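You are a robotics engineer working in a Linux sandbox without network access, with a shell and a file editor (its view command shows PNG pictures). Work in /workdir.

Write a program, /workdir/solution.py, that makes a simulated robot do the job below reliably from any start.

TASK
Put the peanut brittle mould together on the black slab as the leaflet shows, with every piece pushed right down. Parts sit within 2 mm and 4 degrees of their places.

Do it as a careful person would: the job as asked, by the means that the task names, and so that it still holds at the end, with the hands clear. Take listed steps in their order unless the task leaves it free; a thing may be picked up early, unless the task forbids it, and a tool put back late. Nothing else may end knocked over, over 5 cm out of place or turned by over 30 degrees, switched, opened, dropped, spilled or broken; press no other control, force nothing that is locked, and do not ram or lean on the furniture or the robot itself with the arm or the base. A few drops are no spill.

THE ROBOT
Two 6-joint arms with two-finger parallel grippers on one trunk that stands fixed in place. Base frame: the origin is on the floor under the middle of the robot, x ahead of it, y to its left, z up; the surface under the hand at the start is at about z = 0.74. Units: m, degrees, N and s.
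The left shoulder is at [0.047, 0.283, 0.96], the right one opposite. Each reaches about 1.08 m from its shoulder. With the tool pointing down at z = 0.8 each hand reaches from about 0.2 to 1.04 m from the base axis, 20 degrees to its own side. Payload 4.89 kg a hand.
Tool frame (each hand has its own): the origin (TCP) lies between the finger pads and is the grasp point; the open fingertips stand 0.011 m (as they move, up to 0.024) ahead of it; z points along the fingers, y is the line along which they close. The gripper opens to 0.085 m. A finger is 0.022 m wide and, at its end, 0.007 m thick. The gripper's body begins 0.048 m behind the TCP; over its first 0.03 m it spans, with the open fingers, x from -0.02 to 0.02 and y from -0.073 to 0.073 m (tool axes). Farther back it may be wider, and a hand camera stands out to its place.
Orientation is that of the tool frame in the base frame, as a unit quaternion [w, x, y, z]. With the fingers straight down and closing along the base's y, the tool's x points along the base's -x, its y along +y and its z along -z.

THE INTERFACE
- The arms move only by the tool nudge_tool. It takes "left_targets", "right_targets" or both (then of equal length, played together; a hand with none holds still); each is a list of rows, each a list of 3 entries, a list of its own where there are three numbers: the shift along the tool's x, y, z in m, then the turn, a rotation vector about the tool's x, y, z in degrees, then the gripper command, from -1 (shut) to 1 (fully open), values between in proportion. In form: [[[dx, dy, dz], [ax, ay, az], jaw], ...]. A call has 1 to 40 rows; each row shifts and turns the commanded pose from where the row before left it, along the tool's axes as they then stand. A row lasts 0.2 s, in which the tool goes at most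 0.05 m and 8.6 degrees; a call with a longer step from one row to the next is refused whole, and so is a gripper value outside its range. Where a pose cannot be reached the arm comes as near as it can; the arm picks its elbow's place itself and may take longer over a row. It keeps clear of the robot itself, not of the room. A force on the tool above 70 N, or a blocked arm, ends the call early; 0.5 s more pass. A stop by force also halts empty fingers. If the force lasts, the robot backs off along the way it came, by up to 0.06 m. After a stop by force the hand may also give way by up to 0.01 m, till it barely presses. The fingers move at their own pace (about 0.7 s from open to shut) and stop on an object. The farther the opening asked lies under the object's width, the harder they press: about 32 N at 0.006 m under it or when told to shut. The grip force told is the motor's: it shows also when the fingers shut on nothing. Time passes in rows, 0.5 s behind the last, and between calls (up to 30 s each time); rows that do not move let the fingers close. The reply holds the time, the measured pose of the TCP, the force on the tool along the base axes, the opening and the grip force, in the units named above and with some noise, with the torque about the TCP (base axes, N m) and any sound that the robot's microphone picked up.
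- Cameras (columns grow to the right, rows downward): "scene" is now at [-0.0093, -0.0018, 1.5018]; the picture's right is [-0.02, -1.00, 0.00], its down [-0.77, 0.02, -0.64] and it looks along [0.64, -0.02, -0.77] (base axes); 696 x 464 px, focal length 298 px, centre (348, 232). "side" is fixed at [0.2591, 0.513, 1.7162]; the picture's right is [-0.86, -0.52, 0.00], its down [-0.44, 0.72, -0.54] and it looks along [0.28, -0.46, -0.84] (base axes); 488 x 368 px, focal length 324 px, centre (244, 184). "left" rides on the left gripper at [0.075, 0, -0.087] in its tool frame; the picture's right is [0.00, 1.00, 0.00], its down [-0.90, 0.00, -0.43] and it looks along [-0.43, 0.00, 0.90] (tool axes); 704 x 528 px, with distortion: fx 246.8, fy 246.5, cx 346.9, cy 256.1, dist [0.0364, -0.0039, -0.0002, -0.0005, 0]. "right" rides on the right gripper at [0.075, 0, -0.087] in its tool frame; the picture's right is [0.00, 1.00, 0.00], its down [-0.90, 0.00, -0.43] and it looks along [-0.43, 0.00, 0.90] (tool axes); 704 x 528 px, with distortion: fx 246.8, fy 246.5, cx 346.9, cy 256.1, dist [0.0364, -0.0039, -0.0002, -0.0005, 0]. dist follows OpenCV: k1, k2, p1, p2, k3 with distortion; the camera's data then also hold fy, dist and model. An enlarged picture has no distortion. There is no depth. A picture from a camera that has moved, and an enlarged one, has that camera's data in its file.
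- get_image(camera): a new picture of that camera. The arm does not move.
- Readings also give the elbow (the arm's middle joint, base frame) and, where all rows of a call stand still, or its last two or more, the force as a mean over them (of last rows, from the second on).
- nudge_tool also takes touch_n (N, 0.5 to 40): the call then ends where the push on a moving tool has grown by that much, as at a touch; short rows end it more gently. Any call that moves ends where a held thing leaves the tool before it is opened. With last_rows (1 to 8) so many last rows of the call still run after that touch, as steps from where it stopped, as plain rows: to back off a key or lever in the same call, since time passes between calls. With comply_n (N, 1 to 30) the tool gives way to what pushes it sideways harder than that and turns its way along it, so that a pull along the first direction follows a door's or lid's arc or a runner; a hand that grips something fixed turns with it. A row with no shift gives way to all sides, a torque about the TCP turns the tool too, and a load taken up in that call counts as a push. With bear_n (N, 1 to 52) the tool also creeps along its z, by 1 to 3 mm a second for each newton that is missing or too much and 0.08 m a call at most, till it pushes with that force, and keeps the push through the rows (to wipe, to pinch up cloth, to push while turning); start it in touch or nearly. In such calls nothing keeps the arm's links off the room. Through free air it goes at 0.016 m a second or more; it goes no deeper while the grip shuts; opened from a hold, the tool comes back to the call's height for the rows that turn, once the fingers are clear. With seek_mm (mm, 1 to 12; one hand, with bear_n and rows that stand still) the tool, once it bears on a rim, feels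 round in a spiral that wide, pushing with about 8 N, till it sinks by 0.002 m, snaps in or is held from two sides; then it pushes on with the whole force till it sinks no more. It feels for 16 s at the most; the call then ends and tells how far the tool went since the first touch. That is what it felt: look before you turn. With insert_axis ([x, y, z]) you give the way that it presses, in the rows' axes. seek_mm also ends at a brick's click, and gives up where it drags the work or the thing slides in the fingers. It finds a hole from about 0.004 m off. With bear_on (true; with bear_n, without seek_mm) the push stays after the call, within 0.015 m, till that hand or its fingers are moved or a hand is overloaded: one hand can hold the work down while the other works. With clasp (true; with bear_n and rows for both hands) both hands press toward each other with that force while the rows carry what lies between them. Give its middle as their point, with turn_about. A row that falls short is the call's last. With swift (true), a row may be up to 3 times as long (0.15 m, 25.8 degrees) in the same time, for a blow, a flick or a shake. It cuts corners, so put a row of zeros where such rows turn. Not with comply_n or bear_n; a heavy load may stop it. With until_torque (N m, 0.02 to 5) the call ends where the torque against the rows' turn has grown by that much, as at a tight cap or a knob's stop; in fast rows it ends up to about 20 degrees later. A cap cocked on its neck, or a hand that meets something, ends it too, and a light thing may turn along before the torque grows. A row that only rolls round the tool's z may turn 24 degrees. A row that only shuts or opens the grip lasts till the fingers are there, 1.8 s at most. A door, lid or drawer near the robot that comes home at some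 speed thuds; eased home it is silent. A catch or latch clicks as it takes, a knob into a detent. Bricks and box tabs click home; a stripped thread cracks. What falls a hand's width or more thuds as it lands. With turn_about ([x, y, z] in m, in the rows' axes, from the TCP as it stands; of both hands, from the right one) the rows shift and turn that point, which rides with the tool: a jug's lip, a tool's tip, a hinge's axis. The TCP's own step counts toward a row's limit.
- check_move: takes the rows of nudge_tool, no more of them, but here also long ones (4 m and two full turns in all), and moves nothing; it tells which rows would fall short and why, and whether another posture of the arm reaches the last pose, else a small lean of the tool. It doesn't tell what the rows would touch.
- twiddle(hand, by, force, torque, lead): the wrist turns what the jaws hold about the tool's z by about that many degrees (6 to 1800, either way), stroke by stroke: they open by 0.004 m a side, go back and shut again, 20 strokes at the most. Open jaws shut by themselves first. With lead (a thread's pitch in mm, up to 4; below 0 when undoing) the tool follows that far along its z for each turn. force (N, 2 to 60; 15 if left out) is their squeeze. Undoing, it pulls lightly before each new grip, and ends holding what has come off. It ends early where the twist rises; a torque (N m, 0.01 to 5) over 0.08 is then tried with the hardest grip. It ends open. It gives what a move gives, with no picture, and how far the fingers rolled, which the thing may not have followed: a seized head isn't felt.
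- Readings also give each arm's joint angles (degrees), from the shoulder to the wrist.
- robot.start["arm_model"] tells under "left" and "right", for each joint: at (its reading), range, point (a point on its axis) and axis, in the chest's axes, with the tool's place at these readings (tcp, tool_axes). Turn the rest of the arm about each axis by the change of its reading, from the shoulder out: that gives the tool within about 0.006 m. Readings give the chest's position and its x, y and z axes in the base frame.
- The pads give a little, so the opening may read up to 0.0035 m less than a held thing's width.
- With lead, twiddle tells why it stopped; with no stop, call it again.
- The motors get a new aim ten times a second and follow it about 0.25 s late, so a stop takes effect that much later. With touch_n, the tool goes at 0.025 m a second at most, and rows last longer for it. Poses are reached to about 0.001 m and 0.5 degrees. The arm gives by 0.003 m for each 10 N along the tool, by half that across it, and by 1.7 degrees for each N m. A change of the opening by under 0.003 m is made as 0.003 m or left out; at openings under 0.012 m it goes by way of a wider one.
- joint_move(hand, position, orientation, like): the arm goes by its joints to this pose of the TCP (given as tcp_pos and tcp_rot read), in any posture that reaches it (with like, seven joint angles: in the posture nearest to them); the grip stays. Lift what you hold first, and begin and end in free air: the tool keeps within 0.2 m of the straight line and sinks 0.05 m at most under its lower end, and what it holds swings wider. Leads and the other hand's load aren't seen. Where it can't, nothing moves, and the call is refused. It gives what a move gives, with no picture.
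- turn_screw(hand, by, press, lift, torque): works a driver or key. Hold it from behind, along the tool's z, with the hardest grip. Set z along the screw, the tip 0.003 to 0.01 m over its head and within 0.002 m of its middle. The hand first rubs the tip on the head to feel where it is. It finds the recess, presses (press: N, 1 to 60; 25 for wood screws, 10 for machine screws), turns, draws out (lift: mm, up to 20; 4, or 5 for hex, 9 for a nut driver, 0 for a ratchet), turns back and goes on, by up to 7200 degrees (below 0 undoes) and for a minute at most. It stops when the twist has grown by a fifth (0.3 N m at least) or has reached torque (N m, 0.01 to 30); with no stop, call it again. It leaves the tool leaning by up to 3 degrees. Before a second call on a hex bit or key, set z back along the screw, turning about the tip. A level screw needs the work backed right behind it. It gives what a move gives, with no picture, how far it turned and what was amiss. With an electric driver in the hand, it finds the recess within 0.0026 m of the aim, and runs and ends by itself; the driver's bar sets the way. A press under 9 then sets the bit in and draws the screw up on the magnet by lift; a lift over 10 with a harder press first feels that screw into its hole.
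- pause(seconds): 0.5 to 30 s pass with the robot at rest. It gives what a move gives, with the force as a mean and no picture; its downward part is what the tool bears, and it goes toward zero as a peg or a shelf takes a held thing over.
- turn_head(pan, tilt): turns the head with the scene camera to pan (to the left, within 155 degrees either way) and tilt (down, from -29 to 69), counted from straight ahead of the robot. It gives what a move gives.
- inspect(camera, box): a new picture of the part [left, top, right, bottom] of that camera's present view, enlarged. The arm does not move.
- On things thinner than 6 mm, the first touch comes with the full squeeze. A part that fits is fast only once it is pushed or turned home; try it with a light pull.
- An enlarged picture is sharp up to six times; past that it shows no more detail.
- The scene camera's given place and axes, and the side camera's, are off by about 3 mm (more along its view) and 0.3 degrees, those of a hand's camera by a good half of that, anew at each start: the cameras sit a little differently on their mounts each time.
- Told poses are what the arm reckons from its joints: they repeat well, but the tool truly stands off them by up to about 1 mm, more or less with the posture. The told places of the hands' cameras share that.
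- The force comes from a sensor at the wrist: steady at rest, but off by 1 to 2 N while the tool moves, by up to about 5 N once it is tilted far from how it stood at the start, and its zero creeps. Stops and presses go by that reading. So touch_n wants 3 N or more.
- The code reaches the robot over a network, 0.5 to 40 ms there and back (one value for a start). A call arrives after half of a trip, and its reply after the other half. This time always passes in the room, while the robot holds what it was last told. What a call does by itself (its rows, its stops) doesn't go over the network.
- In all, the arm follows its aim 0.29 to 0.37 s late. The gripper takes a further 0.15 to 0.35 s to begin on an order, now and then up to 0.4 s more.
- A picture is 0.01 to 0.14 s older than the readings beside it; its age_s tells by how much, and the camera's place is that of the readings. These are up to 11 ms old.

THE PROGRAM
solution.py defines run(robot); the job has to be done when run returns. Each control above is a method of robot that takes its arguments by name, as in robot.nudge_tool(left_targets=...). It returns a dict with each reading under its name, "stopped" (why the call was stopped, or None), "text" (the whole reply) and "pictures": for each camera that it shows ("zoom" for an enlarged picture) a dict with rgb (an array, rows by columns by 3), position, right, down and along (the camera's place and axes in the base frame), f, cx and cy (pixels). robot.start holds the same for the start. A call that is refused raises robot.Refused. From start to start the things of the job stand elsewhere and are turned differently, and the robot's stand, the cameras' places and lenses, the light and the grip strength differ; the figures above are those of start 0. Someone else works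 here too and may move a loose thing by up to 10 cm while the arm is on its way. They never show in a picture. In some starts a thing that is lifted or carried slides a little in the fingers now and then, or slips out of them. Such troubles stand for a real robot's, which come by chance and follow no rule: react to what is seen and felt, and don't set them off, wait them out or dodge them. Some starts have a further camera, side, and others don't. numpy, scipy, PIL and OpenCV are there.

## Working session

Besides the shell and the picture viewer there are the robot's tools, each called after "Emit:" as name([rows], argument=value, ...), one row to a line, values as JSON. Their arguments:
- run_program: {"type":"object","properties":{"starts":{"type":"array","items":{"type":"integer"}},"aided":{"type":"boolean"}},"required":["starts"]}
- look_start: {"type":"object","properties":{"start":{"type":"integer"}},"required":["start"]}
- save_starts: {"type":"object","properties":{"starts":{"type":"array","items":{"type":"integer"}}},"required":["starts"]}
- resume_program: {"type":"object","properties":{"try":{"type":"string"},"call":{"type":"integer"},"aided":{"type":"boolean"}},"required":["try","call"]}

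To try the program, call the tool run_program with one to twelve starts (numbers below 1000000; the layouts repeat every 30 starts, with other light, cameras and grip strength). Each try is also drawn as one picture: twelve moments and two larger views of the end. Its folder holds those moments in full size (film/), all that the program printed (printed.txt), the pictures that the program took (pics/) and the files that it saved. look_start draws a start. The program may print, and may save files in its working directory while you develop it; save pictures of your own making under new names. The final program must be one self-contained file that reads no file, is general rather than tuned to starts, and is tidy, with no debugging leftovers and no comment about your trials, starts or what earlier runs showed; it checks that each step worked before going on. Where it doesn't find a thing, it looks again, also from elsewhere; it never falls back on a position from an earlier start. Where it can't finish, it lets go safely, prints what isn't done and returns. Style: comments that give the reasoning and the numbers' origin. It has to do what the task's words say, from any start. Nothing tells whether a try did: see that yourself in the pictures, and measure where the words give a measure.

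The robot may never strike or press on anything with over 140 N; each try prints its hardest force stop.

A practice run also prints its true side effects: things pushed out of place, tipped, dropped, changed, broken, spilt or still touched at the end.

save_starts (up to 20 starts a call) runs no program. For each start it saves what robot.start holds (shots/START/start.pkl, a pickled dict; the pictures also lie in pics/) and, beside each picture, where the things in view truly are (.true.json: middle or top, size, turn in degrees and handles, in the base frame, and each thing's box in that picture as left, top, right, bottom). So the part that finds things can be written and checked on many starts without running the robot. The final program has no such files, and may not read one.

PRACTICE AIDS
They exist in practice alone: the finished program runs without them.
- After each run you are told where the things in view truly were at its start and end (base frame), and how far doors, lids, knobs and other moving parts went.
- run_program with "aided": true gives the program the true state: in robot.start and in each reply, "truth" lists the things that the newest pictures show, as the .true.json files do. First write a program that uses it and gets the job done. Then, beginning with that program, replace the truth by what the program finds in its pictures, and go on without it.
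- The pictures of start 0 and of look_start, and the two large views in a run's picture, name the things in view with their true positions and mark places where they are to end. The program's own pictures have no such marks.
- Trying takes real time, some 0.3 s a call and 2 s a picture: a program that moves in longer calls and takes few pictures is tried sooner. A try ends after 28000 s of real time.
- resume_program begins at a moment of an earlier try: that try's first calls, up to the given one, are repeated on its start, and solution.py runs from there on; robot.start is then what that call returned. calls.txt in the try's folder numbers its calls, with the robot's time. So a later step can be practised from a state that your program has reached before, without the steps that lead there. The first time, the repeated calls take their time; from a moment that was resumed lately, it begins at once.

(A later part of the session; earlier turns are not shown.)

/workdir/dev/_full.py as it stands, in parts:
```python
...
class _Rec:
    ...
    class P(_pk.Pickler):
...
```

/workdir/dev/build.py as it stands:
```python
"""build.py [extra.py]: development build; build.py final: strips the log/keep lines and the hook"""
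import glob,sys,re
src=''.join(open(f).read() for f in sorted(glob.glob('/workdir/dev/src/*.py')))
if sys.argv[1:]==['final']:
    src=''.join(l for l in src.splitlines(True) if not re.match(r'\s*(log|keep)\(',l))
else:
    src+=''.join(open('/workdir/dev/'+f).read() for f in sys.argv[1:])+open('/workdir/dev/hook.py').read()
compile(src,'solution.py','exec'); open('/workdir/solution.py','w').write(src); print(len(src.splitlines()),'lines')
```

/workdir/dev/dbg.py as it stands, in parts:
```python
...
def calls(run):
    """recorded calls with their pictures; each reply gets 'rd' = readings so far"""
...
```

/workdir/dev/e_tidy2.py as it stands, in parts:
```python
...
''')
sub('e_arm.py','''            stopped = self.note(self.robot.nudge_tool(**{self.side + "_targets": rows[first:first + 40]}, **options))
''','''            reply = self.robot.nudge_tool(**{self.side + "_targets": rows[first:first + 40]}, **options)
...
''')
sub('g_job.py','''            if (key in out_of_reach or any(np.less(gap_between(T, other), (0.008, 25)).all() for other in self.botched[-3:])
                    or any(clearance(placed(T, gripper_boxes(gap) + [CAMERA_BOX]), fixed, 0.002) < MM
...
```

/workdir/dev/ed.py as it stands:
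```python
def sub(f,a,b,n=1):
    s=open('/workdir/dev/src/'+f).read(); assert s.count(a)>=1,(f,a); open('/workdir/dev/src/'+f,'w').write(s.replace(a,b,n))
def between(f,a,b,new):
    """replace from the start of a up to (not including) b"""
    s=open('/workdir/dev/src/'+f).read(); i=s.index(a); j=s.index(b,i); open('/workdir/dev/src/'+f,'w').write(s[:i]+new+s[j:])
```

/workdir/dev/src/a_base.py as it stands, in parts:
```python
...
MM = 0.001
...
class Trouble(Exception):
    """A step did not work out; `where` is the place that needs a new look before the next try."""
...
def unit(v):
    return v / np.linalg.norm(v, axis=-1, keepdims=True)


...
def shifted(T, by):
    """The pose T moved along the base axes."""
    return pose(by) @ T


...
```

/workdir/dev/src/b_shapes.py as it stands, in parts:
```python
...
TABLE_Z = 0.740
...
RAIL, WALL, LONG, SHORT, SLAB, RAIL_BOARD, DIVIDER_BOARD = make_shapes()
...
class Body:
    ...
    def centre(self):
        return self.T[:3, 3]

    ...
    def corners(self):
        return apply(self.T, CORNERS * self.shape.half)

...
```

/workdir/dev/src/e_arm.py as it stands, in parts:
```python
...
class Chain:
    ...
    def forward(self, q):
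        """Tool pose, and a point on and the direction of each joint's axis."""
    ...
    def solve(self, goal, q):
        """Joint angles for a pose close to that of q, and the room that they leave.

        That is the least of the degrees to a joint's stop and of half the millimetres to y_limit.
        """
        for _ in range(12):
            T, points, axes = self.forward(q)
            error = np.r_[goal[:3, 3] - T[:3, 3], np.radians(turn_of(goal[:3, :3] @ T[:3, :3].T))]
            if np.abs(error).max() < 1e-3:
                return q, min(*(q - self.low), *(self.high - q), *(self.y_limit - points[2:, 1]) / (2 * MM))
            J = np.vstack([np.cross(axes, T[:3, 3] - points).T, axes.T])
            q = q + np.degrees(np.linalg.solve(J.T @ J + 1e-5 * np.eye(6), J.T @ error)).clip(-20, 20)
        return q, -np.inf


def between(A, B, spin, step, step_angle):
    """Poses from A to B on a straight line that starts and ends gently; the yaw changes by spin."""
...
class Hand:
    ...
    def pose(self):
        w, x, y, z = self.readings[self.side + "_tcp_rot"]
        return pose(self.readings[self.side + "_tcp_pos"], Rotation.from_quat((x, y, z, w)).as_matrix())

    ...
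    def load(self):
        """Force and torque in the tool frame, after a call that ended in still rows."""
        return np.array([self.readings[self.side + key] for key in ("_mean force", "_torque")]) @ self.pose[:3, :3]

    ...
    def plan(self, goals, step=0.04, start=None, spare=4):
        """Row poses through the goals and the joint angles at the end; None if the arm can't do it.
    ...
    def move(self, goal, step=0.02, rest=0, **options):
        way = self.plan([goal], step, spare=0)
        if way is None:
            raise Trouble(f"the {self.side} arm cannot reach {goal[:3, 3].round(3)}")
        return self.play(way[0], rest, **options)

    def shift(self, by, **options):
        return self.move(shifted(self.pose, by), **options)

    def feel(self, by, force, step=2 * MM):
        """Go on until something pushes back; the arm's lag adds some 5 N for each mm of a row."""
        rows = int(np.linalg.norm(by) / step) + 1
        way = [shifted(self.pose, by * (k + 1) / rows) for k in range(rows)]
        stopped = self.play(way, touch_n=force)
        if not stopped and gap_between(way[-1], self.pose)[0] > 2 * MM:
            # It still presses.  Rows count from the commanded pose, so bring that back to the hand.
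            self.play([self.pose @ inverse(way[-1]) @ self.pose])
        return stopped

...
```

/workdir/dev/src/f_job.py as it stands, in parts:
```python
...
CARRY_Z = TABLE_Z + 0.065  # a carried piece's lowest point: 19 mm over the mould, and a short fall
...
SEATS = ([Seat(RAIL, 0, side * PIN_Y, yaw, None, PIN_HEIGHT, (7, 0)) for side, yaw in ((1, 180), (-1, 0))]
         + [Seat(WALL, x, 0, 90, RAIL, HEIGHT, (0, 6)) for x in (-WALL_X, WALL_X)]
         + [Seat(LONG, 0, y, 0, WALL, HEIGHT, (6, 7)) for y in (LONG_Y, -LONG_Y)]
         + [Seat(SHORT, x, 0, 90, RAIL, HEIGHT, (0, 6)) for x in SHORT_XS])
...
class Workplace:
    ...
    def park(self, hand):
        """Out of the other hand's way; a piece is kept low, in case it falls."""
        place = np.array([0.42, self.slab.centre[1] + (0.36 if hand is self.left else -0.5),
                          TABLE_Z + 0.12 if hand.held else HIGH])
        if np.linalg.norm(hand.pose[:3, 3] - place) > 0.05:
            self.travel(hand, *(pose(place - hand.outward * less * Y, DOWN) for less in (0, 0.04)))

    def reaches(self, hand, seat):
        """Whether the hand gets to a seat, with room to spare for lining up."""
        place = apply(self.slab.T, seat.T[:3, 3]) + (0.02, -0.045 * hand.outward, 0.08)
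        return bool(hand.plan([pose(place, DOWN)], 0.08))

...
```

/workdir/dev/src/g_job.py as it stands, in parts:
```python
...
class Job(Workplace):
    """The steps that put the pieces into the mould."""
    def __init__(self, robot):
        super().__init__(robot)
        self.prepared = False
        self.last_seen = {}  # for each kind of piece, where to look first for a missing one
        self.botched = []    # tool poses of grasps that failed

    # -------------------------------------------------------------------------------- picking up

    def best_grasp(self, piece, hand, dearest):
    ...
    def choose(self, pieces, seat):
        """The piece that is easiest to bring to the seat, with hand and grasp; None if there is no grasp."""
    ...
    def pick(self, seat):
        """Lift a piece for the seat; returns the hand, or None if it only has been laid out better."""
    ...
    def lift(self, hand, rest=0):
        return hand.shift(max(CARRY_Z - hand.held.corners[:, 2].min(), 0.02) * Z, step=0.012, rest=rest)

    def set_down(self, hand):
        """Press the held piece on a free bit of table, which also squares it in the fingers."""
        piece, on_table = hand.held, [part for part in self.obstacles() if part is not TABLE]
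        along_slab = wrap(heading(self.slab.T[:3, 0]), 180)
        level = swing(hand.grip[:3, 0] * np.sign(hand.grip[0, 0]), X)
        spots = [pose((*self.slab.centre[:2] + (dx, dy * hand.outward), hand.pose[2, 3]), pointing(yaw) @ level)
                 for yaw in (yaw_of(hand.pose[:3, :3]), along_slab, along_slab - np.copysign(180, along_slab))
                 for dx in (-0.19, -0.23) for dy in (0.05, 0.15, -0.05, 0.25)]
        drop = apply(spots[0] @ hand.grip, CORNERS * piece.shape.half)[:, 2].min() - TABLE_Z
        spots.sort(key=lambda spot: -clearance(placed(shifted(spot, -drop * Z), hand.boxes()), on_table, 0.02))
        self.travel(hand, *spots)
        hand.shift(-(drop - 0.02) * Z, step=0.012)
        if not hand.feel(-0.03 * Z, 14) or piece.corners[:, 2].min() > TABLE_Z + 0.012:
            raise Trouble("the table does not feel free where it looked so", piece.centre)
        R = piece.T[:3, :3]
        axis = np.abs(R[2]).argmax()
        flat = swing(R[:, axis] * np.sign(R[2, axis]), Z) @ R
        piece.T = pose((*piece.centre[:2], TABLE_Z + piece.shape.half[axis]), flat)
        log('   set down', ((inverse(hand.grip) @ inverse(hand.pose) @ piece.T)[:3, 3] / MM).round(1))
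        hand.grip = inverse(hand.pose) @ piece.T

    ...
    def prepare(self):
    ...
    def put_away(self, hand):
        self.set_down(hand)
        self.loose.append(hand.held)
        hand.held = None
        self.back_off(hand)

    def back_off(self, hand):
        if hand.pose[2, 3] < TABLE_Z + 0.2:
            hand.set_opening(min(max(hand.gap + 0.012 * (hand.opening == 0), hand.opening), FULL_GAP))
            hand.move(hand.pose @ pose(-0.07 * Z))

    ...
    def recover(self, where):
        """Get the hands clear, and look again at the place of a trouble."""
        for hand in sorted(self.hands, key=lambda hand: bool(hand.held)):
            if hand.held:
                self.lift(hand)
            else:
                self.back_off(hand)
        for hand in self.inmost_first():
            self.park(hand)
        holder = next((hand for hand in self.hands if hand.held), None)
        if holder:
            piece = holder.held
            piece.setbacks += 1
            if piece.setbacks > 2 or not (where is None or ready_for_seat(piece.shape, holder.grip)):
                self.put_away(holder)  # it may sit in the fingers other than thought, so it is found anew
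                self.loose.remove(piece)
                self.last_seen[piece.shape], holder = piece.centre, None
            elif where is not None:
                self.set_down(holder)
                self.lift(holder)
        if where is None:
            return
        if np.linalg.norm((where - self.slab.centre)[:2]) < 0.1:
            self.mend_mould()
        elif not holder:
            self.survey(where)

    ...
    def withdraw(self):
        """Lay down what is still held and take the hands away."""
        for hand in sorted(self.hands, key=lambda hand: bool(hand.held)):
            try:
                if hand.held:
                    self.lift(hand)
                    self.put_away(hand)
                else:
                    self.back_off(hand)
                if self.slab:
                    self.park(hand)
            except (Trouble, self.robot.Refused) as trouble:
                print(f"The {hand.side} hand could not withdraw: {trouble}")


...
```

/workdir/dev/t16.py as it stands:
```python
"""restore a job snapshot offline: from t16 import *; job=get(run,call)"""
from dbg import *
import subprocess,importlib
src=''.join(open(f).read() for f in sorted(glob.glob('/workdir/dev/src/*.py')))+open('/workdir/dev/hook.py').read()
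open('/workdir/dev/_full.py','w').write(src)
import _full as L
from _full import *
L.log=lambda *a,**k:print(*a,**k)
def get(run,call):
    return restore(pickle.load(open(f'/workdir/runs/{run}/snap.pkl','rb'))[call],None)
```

```bash
cd /workdir/dev; cat > t40.py <<'EOF'
"""elbow angle extremes in logged runs, and the state at the far grasp of 061_start56"""
from t16 import *
c=pickle.load(open('/workdir/runs/061_start56/calls.pkl','rb'))
print(c[0][2]['arm_model']['left']['range'],c[0][2]['arm_model']['left']['at'])
for n in range(88,100): print(n,c[n][0],c[n][2].get('left_joint angles'),c[n][2].get('left_tcp_pos'),c[n][2].get('stopped'))
job=get('061_start56',95); h=job.left
q=h.joints; T,P,A=h.chain.forward(q); print('model error',((T-h.pose)[:3,3]*1000).round(1)); print(P.round(3))
for dz in (0,.02,.04,.06,.07,.08,.09,.1,.12):
    q2,room=h.chain.solve(shifted(h.pose,dz*Z),q); print(dz,q2.round(1),round(room,1)); q=q2
import glob
for f in sorted(glob.glob('/workdir/runs/0[56][16789]_*/calls.pkl')):
    cc=pickle.load(open(f,'rb'))
    m={s:min((r[s+'_joint angles'][3],n) for n,(_,_,r) in enumerate(cc) if s+'_joint angles' in r) for s in('left','right')}
    if min(v[0] for v in m.values())<35: print(f.split('/')[3],m)
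EOF
python3 t40.py; sed -n 50,74p ../runs/061_start56/log.txt | cut -c1-170; grep -E 'choose left (end|short)' ../runs/05[678]*/log.txt | cut -c1-170
```

```text
[[-170.0, 170.0], [-95.0, 112.0], [0.0, 0.0], [2.0, 164.0], [-66.0, 273.0], [-170.0, 170.0], [-175.0, 175.0]] [4.99, 13.2, 0.0, 92.81, 106.01, 89.99, 5.01]
88 inspect None None None
89 nudge_tool [-32.0, -20.5, 0.0, 117.1, 96.6, 90.0, -32.0] [0.4196, 0.487, 1.0706] None
90 nudge_tool [45.0, 73.3, 0.0, 9.3, 86.6, 85.8, 40.8] [0.5972, -0.3329, 0.8988] None
91 inspect None None None
92 nudge_tool [45.8, 76.3, 0.0, 15.9, 96.2, 86.9, 41.5] [0.5971, -0.3434, 0.8126] None
93 inspect None None None
94 nudge_tool [45.8, 76.3, 0.0, 16.3, 96.7, 86.9, 41.5] [0.5971, -0.3432, 0.8087] None
95 nudge_tool [45.9, 78.5, 0.0, 16.6, 99.2, 86.9, 41.6] [0.5974, -0.346, 0.7759] None
96 nudge_tool [45.9, 78.5, 0.0, 16.6, 99.2, 86.9, 41.6] [0.5973, -0.346, 0.7758] None
97 nudge_tool [45.9, 78.3, 0.0, 7.2, 89.5, 86.9, 41.6] [0.5975, -0.3458, 0.8434] None
98 nudge_tool [4.8, 28.2, 0.0, 101.5, 129.8, 89.9, 2.6] [0.6497, 0.2355, 0.8426] None
99 inspect None None None
model error [0.2 0.4 0. ]
[[ 0.06   0.42   0.96 ]
 [-0.039  0.324  0.96 ]
 [ 0.345  0.116  1.045]
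 [ 0.617 -0.164  1.01 ]
 [ 0.526 -0.253  1.01 ]
 [ 0.596 -0.333  0.917]]
0 [45.9 78.7 16.2 99.  86.9 41.5] 14.2
0.02 [45.9 77.8 15.  96.9 86.9 41.5] 13.0
0.04 [45.9 77.5 12.9 94.4 86.9 41.5] 10.9
0.06 [45.9 77.6  9.6 91.3 86.9 41.5] 7.6
0.07 [45.9 78.5  6.4 89.  86.9 41.5] 4.4
0.08 [45.9 80.   1.9 85.9 86.9 41.5] -0.1
0.09 [45.9 82.9 -5.7 81.3 86.9 41.5] -inf
0.1 [45.9 82.2 -5.7 80.6 86.9 41.5] -inf
0.12 [ 45.9  97.  -17.7  63.4  86.9  41.5] -inf
051_start44 {'left': (65.1, 45), 'right': (17.3, 1)}
056_start71 {'left': (38.2, 22), 'right': (29.1, 574)}
056_start72 {'left': (44.8, 22), 'right': (27.2, 498)}
056_start73 {'left': (58.5, 22), 'right': (24.8, 565)}
056_start74 {'left': (40.9, 22), 'right': (18.5, 525)}
056_start76 {'left': (9.3, 83), 'right': (21.7, 512)}
056_start77 {'left': (67.9, 22), 'right': (14.3, 626)}
056_start78 {'left': (49.5, 22), 'right': (8.2, 523)}
056_start79 {'left': (38.4, 22), 'right': (8.3, 580)}
056_start90 {'left': (51.2, 39), 'right': (29.6, 648)}
056_start91 {'left': (65.3, 22), 'right': (22.5, 568)}
056_start92 {'left': (53.5, 22), 'right': (21.2, 500)}
057_start100 {'left': (52.6, 249), 'right': (13.8, 648)}
057_start101 {'left': (36.8, 22), 'right': (1.3, 503)}
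057_start102 {'left': (45.3, 22), 'right': (10.6, 559)}
057_start103 {'left': (59.2, 22), 'right': (27.2, 717)}
057_start104 {'left': (41.4, 22), 'right': (14.0, 658)}
057_start93 {'left': (27.7, 22), 'right': (5.9, 665)}
057_start94 {'left': (51.1, 22), 'right': (34.4, 631)}
057_start95 {'left': (36.1, 41), 'right': (14.0, 695)}
057_start96 {'left': (45.3, 41), 'right': (11.1, 306)}
057_start97 {'left': (39.5, 108), 'right': (10.7, 478)}
057_start98 {'left': (52.0, 235), 'right': (14.8, 43)}
057_start99 {'left': (55.2, 22), 'right': (32.8, 583)}
058_start105 {'left': (57.9, 43), 'right': (30.9, 610)}
058_start106 {'left': (10.6, 85), 'right': (14.2, 482)}
058_start107 {'left': (67.8, 24), 'right': (10.0, 294)}
058_start108 {'left': (48.2, 24), 'right': (11.1, 650)}
058_start109 {'left': (32.4, 54), 'right': (11.2, 420)}
058_start120 {'left': (53.5, 24), 'right': (12.9, 458)}
058_start121 {'left': (63.6, 37), 'right': (21.5, 641)}
058_start122 {'left': (53.5, 24), 'right': (17.1, 124)}
058_start123 {'left': (28.2, 441), 'right': (4.1, 828)}
058_start124 {'left': (50.8, 24), 'right': (34.0, 822)}
061_start56 {'left': (7.2, 97), 'right': (29.9, 601)}
[88] choose left end wall      [ 596.2 -347.4  754.9] yaw  175.59 pitch -0.35 roll   0.79 cost 7.7 hold [ 0. -2. 23.] [ 0.    0.09 -1.  ] 0.026 False
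[91]    measure [91] end wall      [ 597.3 -348.3  752.5] yaw  175.66 pitch -1.05 roll  -0.06 moved [-1.1  0.8 -2.4] [0.78 0.67 0.95]
[93]    measure [93] end wall      [ 597.4 -348.3  752.7] yaw  175.64 pitch -0.82 roll  -0.25 moved [-0.2  0.   0.2] [0.78 0.57 0.95]
[96]    shut 0.0099 [ 0.0001 -0.0003  0.0232]
[97]    weight [ 0.  -0.   0.7]
[99]    line up: arm [ 0.13 -0.44 -0.02] [0.02 0.04 0.11] met 0.75
[99]       in hand [-0.32  0.24  0.3 ] [-0.    0.09 -0.02] [0.76 0.42]
[102]    landed [ -0.7   5.9 -27. ] [ 0.12 -0.58  0.03] true [28, 56] 
[106]    enter [-0.3  0.2  2.1] [ 0.1 -0.3  0.2] -0.0 true [26, 54] 
[107]    pushed to 9.8 [-10.3, 1.1, 31.6] true [0, 53] 
[108]    pushed to 8.7 [-9.6, 1.5, 30.3] true [0, 51] 
[109]    pushed to 8.3 [-5.7, -1.4, 27.6] true [0, 50] g2:29 
[115]    pressed 2 11.6 10.1
[118]    pressed 2 10.7 8.8
[121]    pressed 2 9.1 7.9
[126]    pressed 2 12.6 0.3
[129]    pressed 2 -0.3 -0.4
[133]    pressed 2 -0.3 -0.4
[138]    hold 0 right [141] sank 0.2 [ -0.3  -1.6 -44.6] 2
[144]    pressed 2 -0.2 -0.2
[148]    hold 1 right [151] sank 0.1 [  2.4  -2.4 -43.7] 2
[154]    pressed 2 -0.4 -0.5
[159] mould [0.84 0.84] r(0.8 0.0|0.67) r(0.7 0.0|0.77) e(0.4 0.0|0.74)
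[159]    TRUE [0.635, 0.126] r0(-0 1 0 t0) r1(-1 -0 0 t180) e2(0 2 0 t0)
[159] choose right end wall      [ 774.8 -275.3  753. ] yaw  -97.86 pitch -0.94 roll   1.26 cost 5.0 hold [ 0.  0. 23.] [ 0.  0. -1.] 0.026 False
../runs/056_start72/log.txt:[75] choose left end wall      [ 529.1 -267.4  754.1] yaw  -90.06 pitch -0.01 roll  -0.06 cost 6.9 hold [ 0.  0. 23.] [ 0.  0. -1.] 0.026 Fals
../runs/056_start76/log.txt:[75] choose left end wall      [ 579.5 -389.5  754.3] yaw   -9.62 pitch -0.44 roll  -0.51 cost 9.2 hold [-20.   3.  19.] [ 0.   -0.17 -0.98] 0
../runs/057_start102/log.txt:[111] choose left end wall      [ 528.1 -265.9  755.1] yaw  -90.15 pitch -0.31 roll  -0.06 cost 6.9 hold [ 0.  0. 23.] [ 0.  0. -1.] 0.026 Fa
../runs/057_start93/log.txt:[90] choose left end wall      [556.2  81.8 754. ] yaw   79.45 pitch  0.00 roll  -0.00 cost 4.4 hold [ 0.  0. 19.] [ 0.  0. -1.] 0.026 False
../runs/057_start93/log.txt:[281] choose left short divider [724.7 -74.3 763.4] yaw    0.03 pitch  0.14 roll   0.86 cost 4.4 hold [ 0.  0. 19.] [ 0.  0. -1.] 0.019 False
../runs/057_start93/log.txt:[337] choose left short divider [554.2  80.8 754. ] yaw    0.69 pitch  0.00 roll  -0.00 cost 4.3 hold [ 0.  0. 19.] [ 0.  0. -1.] 0.019 False
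../runs/057_start93/log.txt:[364] choose left short divider [ 724.6 -113.4  764.3] yaw    0.10 pitch  0.15 roll   1.09 cost 4.8 hold [ 0.  0. 19.] [ 0.  0. -1.] 0.019 Fal
../runs/057_start93/log.txt:[385] choose left short divider [ 724.8 -152.4  763.7] yaw    0.14 pitch -0.06 roll   0.39 cost 5.2 hold [ 0.  0. 19.] [ 0.  0. -1.] 0.019 Fal
../runs/057_start93/log.txt:[430] choose left short divider [555.1  81.2 754. ] yaw    0.46 pitch -0.00 roll   0.00 cost 4.3 hold [ 0.  0. 19.] [ 0.  0. -1.] 0.019 False
../runs/057_start97/log.txt:[107] choose left end wall      [ 530.  -297.3  754.1] yaw  -91.05 pitch -0.07 roll   0.09 cost 7.2 hold [ 0.  0. 23.] [ 0.  0. -1.] 0.026 Fal
../runs/058_start106/log.txt:[77] choose left end wall      [ 580.2 -389.3  754.7] yaw   -9.60 pitch -0.22 roll  -0.78 cost 9.2 hold [-20.   3.  19.] [ 0.   -0.17 -0.98] 
../runs/058_start108/log.txt:[395] choose left short divider [633.6 126.2 799.8] yaw -170.85 pitch -6.43 roll   0.05 cost 0.9 hold [ 0.  0. 19.] [ 0.  0. -1.] 0.019 False
../runs/058_start123/log.txt:[348] choose left short divider [725.7 -75.8 764.8] yaw   -0.13 pitch -0.10 roll  -1.54 cost 4.5 hold [ 0.  0. 19.] [ 0.  0. -1.] 0.019 False
../runs/058_start123/log.txt:[378] choose left short divider [ 725.3 -114.2  765.6] yaw   -0.17 pitch -0.12 roll  -0.23 cost 4.8 hold [ 0.  0. 19.] [ 0.  0. -1.] 0.019 Fa
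../runs/058_start123/log.txt:[440] choose left short divider [ 725.1 -153.2  763.7] yaw    0.03 pitch  0.18 roll   0.45 cost 5.2 hold [ 0.  0. 19.] [ 0.  0. -1.] 0.019 Fa
```

```bash
cd /workdir/dev; cat > t41.py <<'EOF'
"""which steps bring an elbow near straight"""
import pickle,glob,re,collections
for f in sorted(glob.glob('/workdir/runs/0[56][16789]_*/calls.pkl')):
    if '051' in f: continue
    cc=pickle.load(open(f,'rb')); L=open(f.replace('calls.pkl','log.txt')).read().split('\n')
    slab=[l for l in L if ' slab slab' in l][0][24:46]
    out=[]
    for n,(name,k,r) in enumerate(cc):
        for s in('left','right'):
            if s+'_targets' in k and r[s+'_joint angles'][3]<18:
                nxt=cc[n+1][0] if n+1<len(cc) else ''
                p=r[s+'_tcp_pos']; out.append('%s%d:%.0f%s(%.2f %.2f %.2f)'%(s[0],n,r[s+'_joint angles'][3],'*' if nxt=='inspect' else '',*p))
    if out: print(f.split('/')[3],slab,len(out),*out[:7])
EOF
python3 t41.py
```

```text
056_start76 649.5 134.  749. ] yaw 3 l81:16(0.56 -0.38 0.77) l82:16(0.56 -0.38 0.77) l83:9(0.56 -0.38 0.84)
056_start77 550.8 138.4 749. ] yaw 1 r626:14*(0.65 0.13 1.00)
056_start78 624.7 126.8 749. ] yaw 1 r523:8*(0.67 0.15 1.01)
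056_start79 647.1  40.7 749. ] yaw 1 r580:8*(0.70 0.08 1.01)
057_start100 597.1  94.2 749. ] yaw 1 r648:14*(0.66 0.13 1.01)
057_start101 654.2  96.9 749. ] yaw 2 r414:7*(0.70 0.12 1.02) r503:1*(0.66 0.16 1.02)
057_start102 637.2 132.9 749. ] yaw 1 r559:11*(0.54 0.20 1.05)
057_start104 646.3  82.1 749. ] yaw 1 r658:14*(0.71 0.09 1.01)
057_start93 743.5 131.2 749. ] yaw 3 r214:15*(0.78 0.11 0.94) r661:15*(0.78 0.12 0.94) r665:6*(0.79 0.07 1.01)
057_start95 639.  -11.5 749. ] yaw 2 r396:14*(0.72 0.01 1.04) r695:14*(0.71 0.04 1.01)
057_start96 603.8  78.4 749. ] yaw 3 r306:11*(0.70 0.07 1.00) r378:12*(0.68 0.10 1.01) r700:17*(0.66 0.11 1.01)
057_start97 638.6 135.5 749. ] yaw 3 r478:11*(0.68 0.11 1.05) r488:16*(0.70 0.02 1.04) r536:16*(0.69 0.03 1.04)
057_start98 598.3  92.1 749. ] yaw 1 r43:15*(0.68 0.10 1.01)
058_start106 648.8 135.6 749. ] yaw 5 l83:17(0.56 -0.38 0.77) l84:17(0.56 -0.38 0.77) l85:11(0.56 -0.38 0.84) r478:15*(0.71 0.12 1.02) r482:14*(0.75 0.04 1.04)
058_start107 550.6 139.5 749. ] yaw 2 r294:10*(0.61 0.17 1.01) r445:16*(0.66 0.07 1.03)
058_start108 625.8 125.5 749. ] yaw 2 r507:14*(0.68 0.08 1.05) r650:11*(0.71 0.10 1.01)
058_start109 646.6  42.5 749. ] yaw 1 r420:11*(0.75 -0.06 1.04)
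058_start120 603.7  45.3 749. ] yaw 1 r458:13*(0.64 0.12 1.05)
058_start122 609.2 119.8 749. ] yaw 1 r124:17*(0.70 0.06 1.04)
058_start123 744.2 130.6 749. ] yaw 5 r118:16*(0.64 0.10 1.04) r282:15*(0.78 0.12 0.94) r501:16*(0.78 0.12 0.94) r824:16*(0.78 0.11 0.94) r828:4*(0.80 0.07 1.01)
061_start56 634.8 127.9 749. ] yaw 6 l90:9*(0.60 -0.33 0.90) l92:16*(0.60 -0.34 0.81) l94:16(0.60 -0.34 0.81) l95:17(0.60 -0.35 0.78) l96:17(0.60 -0.35 0.78) l97:7(0.60 -0.35 0.84)
```

```bash
cd /workdir/dev; cat > e_fix1.py <<'EOF'
from ed import *
sub('e_arm.py','''        That is the least of the degrees to a joint's stop and of half the millimetres to y_limit.
''','''        That is the least of the degrees to a joint's stop and of half the millimetres to y_limit or to
        the arm's full stretch: near a straight elbow, ten degrees make only 3 mm of reach.
''')
sub('e_arm.py','''                return q, min(*(q - self.low), *(self.high - q), *(self.y_limit - points[2:, 1]) / (2 * MM))
''','''                stretch = 0.8 * (1 - np.cos(np.radians(q[2] / 2)))  # upper arm and forearm are 0.4 m each
                ways = np.r_[stretch, self.y_limit - points[2:, 1]]
                return q, min(*(q - self.low), *(self.high - q), *ways / (2 * MM))
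''')
sub('e_arm.py','''    def feel(self, by''','''    def retreat(self, by, **options):
        """Shift away from the work; toward the shoulder too, if the arm is too short otherwise."""
        inward = unit((self.chain.points[0] - self.pose[:3, 3]) * (1, 1, 0))
        goals = [shifted(self.pose, by + more * inward) for more in (0, 0.01, 0.03)]
        return self.move(next((goal for goal in goals if self.plan([goal], spare=0)), goals[0]), **options)

    def feel(self, by''')
sub('g_job.py','return hand.shift(max(CARRY_Z','return hand.retreat(max(CARRY_Z')
sub('g_job.py','hand.move(hand.pose @ pose(-0.07 * Z))','hand.retreat(-0.07 * hand.pose[:3, 2])')
between('g_job.py','''            try:
                if hand.held:
                    self.lift(hand)
                    self.put_away(hand)''','''                if self.slab:
                    self.park(hand)''','''            with contextlib.suppress(Trouble, self.robot.Refused):
                if hand.held:
                    self.lift(hand)
                    self.put_away(hand)
            try:
                if hand.held:  # it could not be taken to a free place, so it is lowered where it is
                    hand.feel(Z * (TABLE_Z - 5 * MM - hand.held.corners[:, 2].min()), 5)
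                    hand.held = None
                self.back_off(hand)
''')
sub('g_job.py','''        self.botched = []    # tool poses of grasps that failed
''','''        self.botched = []    # tool poses of grasps that failed
        # Places to set a piece down, in front of the slab: how far they lie to the hand's own side.
        self.asides = collections.deque((0.05, 0.15, -0.05, 0.25))
''')
sub('g_job.py','for dy in (0.05, 0.15, -0.05, 0.25)]','for dy in self.asides]')
sub('g_job.py','''            raise Trouble("the table does not feel free''','''            self.asides.rotate(-1)
            raise Trouble("the table does not feel free''')
EOF
python3 e_fix1.py; cd ..; python3 dev/build.py; grep -n -A20 'def withdraw' dev/src/g_job.py; cd dev; cat > t42.py <<'EOF'
"""with the reach margin: which seats each hand reaches, and the retreat from full stretch"""
from t16 import *
import glob,os
for d in sorted(glob.glob('/workdir/runs/05[68]_*')+glob.glob('/workdir/runs/061_*')):
    r=os.path.basename(d); job=get(r,26)
    print(r,job.slab.centre[:2].round(2),*[h.side[0]+':'+''.join('x' if job.reaches(h,s) else '.' for s in SEATS) for h in job.hands])
job=get('061_start56',88)
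L.show=lambda b:str(b.centre.round(3))
job.choose([p for p in job.loose if p.shape is WALL],SEATS[2])
job=get('061_start56',96); h=job.left
h.play=lambda way,rest=0,**k:print('goes to',((way[-1]-h.pose)[:3,3]*1000).round(1),len(way))
for z in (0.065,0.085,0.12): h.retreat(z*Z)
EOF
python3 t42.py
```

```text
2106 lines
621:    def withdraw(self):
622-        """Lay down what is still held and take the hands away."""
623-        for hand in sorted(self.hands, key=lambda hand: bool(hand.held)):
624-            with contextlib.suppress(Trouble, self.robot.Refused):
625-                if hand.held:
626-                    self.lift(hand)
627-                    self.put_away(hand)
628-            try:
629-                if hand.held:  # it could not be taken to a free place, so it is lowered where it is
630-                    hand.feel(Z * (TABLE_Z - 5 * MM - hand.held.corners[:, 2].min()), 5)
631-                    hand.held = None
632-                self.back_off(hand)
633-                if self.slab:
634-                    self.park(hand)
635-            except (Trouble, self.robot.Refused) as trouble:
636-                print(f"The {hand.side} hand could not withdraw: {trouble}")
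637-
638-
639-def run(robot):
640-    job = Job(robot)
641-    trouble = job.assemble()
056_start71 [0.65 0.1 ] l:xxxxxxxxxxx r:xx.xxxxxxxx
056_start72 [0.64 0.13] l:xxxxxxxxxxx r:xx.xxxxxxxx
056_start73 [0.58 0.03] l:xxxxxxxxxxx r:xxxxxxxxxxx
056_start74 [0.65 0.08] l:xxxxxxxxxxx r:xxxxxxxxxxx
056_start75 [ 0.57 -0.02] l:xxxxxxxxxxx r:xxxxxxxxxxx
056_start76 [0.65 0.13] l:xxxxxxxxxxx r:.x.xxxxxxxx
056_start77 [0.55 0.14] l:xxxxxxxxxxx r:xxxxxxxxxxx
056_start78 [0.62 0.13] l:xxxxxxxxxxx r:xxxxxxxxxxx
056_start79 [0.65 0.04] l:xxxxxxxxxxx r:xxxxxxxxxxx
056_start90 [0.61 0.05] l:xxxxxxxxxxx r:xxxxxxxxxxx
056_start91 [0.56 0.1 ] l:xxxxxxxxxxx r:xxxxxxxxxxx
056_start92 [0.61 0.12] l:xxxxxxxxxxx r:xxxxxxxxxxx
058_start105 [ 0.57 -0.02] l:xxxxxxxxxxx r:xxxxxxxxxxx
058_start106 [0.65 0.13] l:xxxxxxxxxxx r:.x.xxxxxxxx
058_start107 [0.55 0.14] l:xxxxxxxxxxx r:xxxxxxxxxxx
058_start108 [0.63 0.12] l:xxxxxxxxxxx r:xxxxxxxxxxx
058_start109 [0.65 0.04] l:xxxxxxxxxxx r:xxxxxxxxxxx
058_start120 [0.6  0.04] l:xxxxxxxxxxx r:xxxxxxxxxxx
058_start121 [0.56 0.1 ] l:xxxxxxxxxxx r:xxxxxxxxxxx
058_start122 [0.61 0.12] l:xxxxxxxxxxx r:xxxxxxxxxxx
058_start123 [0.74 0.13] l:xxxxxxxxxxx r:.x.x.x...xx
058_start124 [ 0.6  -0.04] l:xxxxxxxxxxx r:xxxxxxxxxxx
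061_start56 [0.63 0.13] l:xxxxxxxxxxx r:xx.xxxxxxxx
061_start58 [ 0.57 -0.03] l:xxxxxxxxxxx r:xxxxxxxxxxx
choose left [ 0.596 -0.347  0.755] cost 7.8 hold [10. -2. 23.] [ 0.    0.09 -1.  ] 0.026 False
goes to [ 0.  0. 65.] 7
goes to [-5.7  8.2 85. ] 8
goes to [ -5.7   8.2 120. ] 10
```

```bash
cd /workdir; cat > dev/x_abort.py <<'EOF'

# ---- test only: give up with the first piece in the hand; in one layout there is no place for it
def _assemble(s):
    s.prepare(); hand=s.pick(SEATS[0])
    if s.slab.centre[1]>0.08:
        def no(hand): raise Trouble('no place')
        s.set_down=no
    return Trouble('of a test')
Job.assemble=_assemble
EOF
python3 dev/build.py x_abort.py
```

```text
2115 lines
```

Emit:
run_program(starts=[0,2], aided=true)

```text
start 0: the program ran to its end; ended at 90 s after 42 calls; force stops 0; side effects: none; picture: runs/062_start0/film.png
truly, at the start (base frame, m): stone slab middle [0.603, 0.045, 0.759], turned -88.0 degrees; grooved rail middle [0.663, 0.458, 0.76], turned -18.0 degrees; grooved rail middle [0.651, 0.349, 0.764], turned 179.0 degrees; long divider middle [0.649, 0.301, 0.764], turned -1.0 degrees; long divider middle [0.648, 0.257, 0.764], turned -1.0 degrees; end wall middle [0.637, -0.372, 0.764], turned -8.0 degrees; end wall middle [0.588, -0.479, 0.759], turned 44.0 degrees; short divider middle [0.664, -0.177, 0.764], turned -8.0 degrees; short divider middle [0.659, -0.216, 0.764], turned -8.0 degrees; short divider middle [0.653, -0.255, 0.764], turned -8.0 degrees; short divider middle [0.648, -0.293, 0.764], turned -8.0 degrees; short divider middle [0.642, -0.332, 0.764], turned -8.0 degrees; divider board middle [0.647, -0.296, 0.75], turned -98.0 degrees; rail board middle [0.65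, 0.331, 0.75], turned -91.0 degrees; leaflet middle [0.918, 0.047, 0.873], turned -89.0 degrees
truly, at the end (base frame, m): stone slab middle [0.603, 0.045, 0.759], turned -88.0 degrees; grooved rail middle [0.663, 0.458, 0.76], turned -18.0 degrees; grooved rail middle [0.413, 0.094, 0.754], turned 93.0 degrees; long divider middle [0.649, 0.301, 0.764], turned -1.0 degrees; long divider middle [0.648, 0.257, 0.764], turned -1.0 degrees; end wall middle [0.637, -0.372, 0.764], turned -8.0 degrees; end wall middle [0.588, -0.479, 0.759], turned 44.0 degrees; short divider middle [0.664, -0.177, 0.764], turned -8.0 degrees; short divider middle [0.659, -0.216, 0.764], turned -8.0 degrees; short divider middle [0.653, -0.255, 0.764], turned -8.0 degrees; short divider middle [0.648, -0.293, 0.764], turned -8.0 degrees; short divider middle [0.642, -0.332, 0.764], turned -8.0 degrees; napkin middle [0.406, -0.679, 0.755], its own corners [[0.432, -0.654, 0.74], [0.476, -0.714, 0.759], [0.418, -0.81, 0.741], [0.295, -0.589, 0.741]], 38% lying open; rail board middle [0.65, 0.331, 0.75], turned -91.0 degrees; divider board middle [0.647, -0.296, 0.75], turned -98.0 degrees
Not done, since of a test.  Not in the mould: rail, rail, end wall, end wall, long divider, long divider, short divider, short divider, short divider, short divider, short divider

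start 2: the program crashed; ended at 70 s after 33 calls; force stops 0; side effects: mould rail b is still touched; picture: runs/062_start2/film.png
truly, at the start (base frame, m): stone slab middle [0.609, 0.121, 0.759], turned -91.0 degrees; grooved rail middle [0.626, 0.526, 0.762], turned 165.0 degrees; grooved rail middle [0.632, 0.432, 0.764], turned -175.0 degrees; long divider middle [0.636, 0.384, 0.764], turned 5.0 degrees; long divider middle [0.639, 0.34, 0.764], turned 5.0 degrees; end wall middle [0.729, -0.353, 0.745], turned -129.0 degrees; end wall middle [0.572, -0.388, 0.754], turned 136.0 degrees; short divider middle [0.628, -0.075, 0.764], turned 2.0 degrees; short divider middle [0.629, -0.114, 0.764], turned 2.0 degrees; short divider middle [0.631, -0.153, 0.764], turned 2.0 degrees; short divider middle [0.633, -0.192, 0.764], turned 2.0 degrees; short divider middle [0.634, -0.231, 0.764], turned 2.0 degrees; divider board middle [0.633, -0.195, 0.75], turned -88.0 degrees; rail board middle [0.633, 0.414, 0.75], turned -85.0 degrees
truly, at the end (base frame, m): stone slab middle [0.609, 0.121, 0.759], turned -91.0 degrees; grooved rail middle [0.626, 0.526, 0.762], turned 165.0 degrees; grooved rail middle [0.632, 0.431, 0.82], turned -175.0 degrees; long divider middle [0.636, 0.384, 0.764], turned 5.0 degrees; long divider middle [0.639, 0.34, 0.764], turned 5.0 degrees; end wall middle [0.729, -0.353, 0.745], turned -129.0 degrees; end wall middle [0.572, -0.388, 0.754], turned 136.0 degrees; short divider middle [0.628, -0.075, 0.764], turned 2.0 degrees; short divider middle [0.629, -0.114, 0.764], turned 2.0 degrees; short divider middle [0.631, -0.153, 0.764], turned 2.0 degrees; short divider middle [0.633, -0.192, 0.764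], turned 2.0 degrees; short divider middle [0.634, -0.231, 0.764], turned 2.0 degrees; rail board middle [0.633, 0.414, 0.75], turned -85.0 degrees; napkin middle [0.406, -0.579, 0.755], its own corners [[0.432, -0.554, 0.74], [0.476, -0.614, 0.759], [0.418, -0.71, 0.741], [0.295, -0.489, 0.741]], 38% lying open; leaflet middle [0.92, 0.13, 0.873], turned -90.0 degrees; divider board middle [0.633, -0.195, 0.75], turned -88.0 degrees
Traceback (most recent call last):
  File "solution.py", line 2060, in run
    try: _run(rec)
         ~~~~^^^^^
  File "solution.py", line 2012, in run
    job.withdraw()
    ~~~~~~~~~~~~^^
  File "solution.py", line 1996, in withdraw
    self.lift(hand)
    ~~~~~~~~~^^^^^^
  File "solution.py", line 1590, in lift
    return hand.retreat(max(CARRY_Z - hand.held.corners[:, 2].min(), 0.02) * Z, step=0.012, rest=rest)
           ~~~~~~~~~~~~^^^^^^^^^^^^^^^^^^^^^^^^^^^^^^^^^^^^^^^^^^^^^^^^^^^^^^^^^^^^^^^^^^^^^^^^^^^^^^^
  File "solution.py", line 956, in retreat
    return self.move(next((goal for goal in goals if self.plan([goal], spare=0)), goals[0]), **options)
           ~~~~~~~~~^^^^^^^^^^^^^^^^^^^^^^^^^^^^^^^^^^^^^^^^^^^^^^^^^^^^^^^^^^^^^^^^^^^^^^^^^^^^^^^^^^^
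  File "solution.py", line 947, in move
    return self.play(way[0], rest, **options)
           ~~~~~~~~~^^^^^^^^^^^^^^^^^^^^^^^^^
  File "solution.py", line 937, in play
    reply = self.robot.nudge_tool(**{self.side + "_targets": rows[first:first + 40]}, **options)
  File "solution.py", line 2052, in f
    snapshot(); r=getattr(s._r,n)(**k); s.calls.append((n,k,s._strip(r))); s.t=r.get('time_s',s.t)
    ~~~~~~~~^^
  File "solution.py", line 2081, in snapshot
    f=_io.BytesIO(); P(f).dump(j); _SNAP[NCALL]=f.getvalue()
                     ~~~~~~~~~^^^
AttributeError: Can't get local object '_assemble.<locals>.no'
```

```bash
cd /workdir; ls; ls dev | head -100; cat dev/x_abort.py; cat dev/build.py; cat dev/sum.sh
```

```text
dev
pics
runs
shots
solution.py
start0
_full.py
_lib.py
a_tmp.py
build.py
dbg.py
e_fix1.py
e_tidy1.py
e_tidy2.py
ed.py
embed.py
en.sh
final_059.py
flat.sh
hook.py
lib0.py
mont.py
multi.py
pb.sh
src
src_bak_ctx10
src_bak_ctx11
src_bak_ctx12
src_bak_ctx13
src_bak_ctx14
src_bak_ctx6
src_bak_ctx7
src_bak_ctx8
src_bak_ctx9
stats.py
sum.sh
t1.py
t10.py
t11.py
t12.py
t13.py
t14.py
t15.py
t16.py
t17.py
t18.py
t19.py
t2.py
t20.py
t21.py
t22.py
t23.py
t24.py
t25.py
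t26.py
t27.py
t28.py
t29.py
t3.py
t30.py
t31.py
t32.py
t33.py
t34.py
t35.py
t36.py
t37.py
t38.py
t39.py
t4.py
t40.py
t41.py
t42.py
t5.py
t6.py
t7.py
t8.py
t9.py
tr.py
util.py
x_abort.py
x_base.py
x_cam.py
x_chan.py
x_drop.py
x_enter.py
x_err.py
x_fine.py
x_flat.py
x_go.py
x_look.py
x_one.py
x_probe.py
x_seed.py
x_state.py
x_survey.py

# ---- test only: give up with the first piece in the hand; in one layout there is no place for it
def _assemble(s):
    s.prepare(); hand=s.pick(SEATS[0])
    if s.slab.centre[1]>0.08:
        def no(hand): raise Trouble('no place')
        s.set_down=no
    return Trouble('of a test')
Job.assemble=_assemble
"""build.py [extra.py]: development build; build.py final: strips the log/keep lines and the hook"""
import glob,sys,re
src=''.join(open(f).read() for f in sorted(glob.glob('/workdir/dev/src/*.py')))
if sys.argv[1:]==['final']:
    src=''.join(l for l in src.splitlines(True) if not re.match(r'\s*(log|keep)\(',l))
else:
    src+=''.join(open('/workdir/dev/'+f).read() for f in sys.argv[1:])+open('/workdir/dev/hook.py').read()
compile(src,'solution.py','exec'); open('/workdir/solution.py','w').write(src); print(len(src.splitlines()),'lines')
#!/bin/bash
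# sum.sh NNN : troubles and the last truth of each start of a run
cd /workdir; for d in runs/$1*; do echo "== $d $(grep -h real $d/log.txt | cut -d' ' -f2-) enters: $(awk '/landed/{if(n)printf "%d ",n;n=0}/ enter /{n++}END{print n}' $d/log.txt)"; grep -E "TROUB|Trace|Error" $d/log.txt | cut -c1-130 | head -${2:-12}; grep TRUE $d/log.txt | tail -1 | cut -d' ' -f5-; done
```

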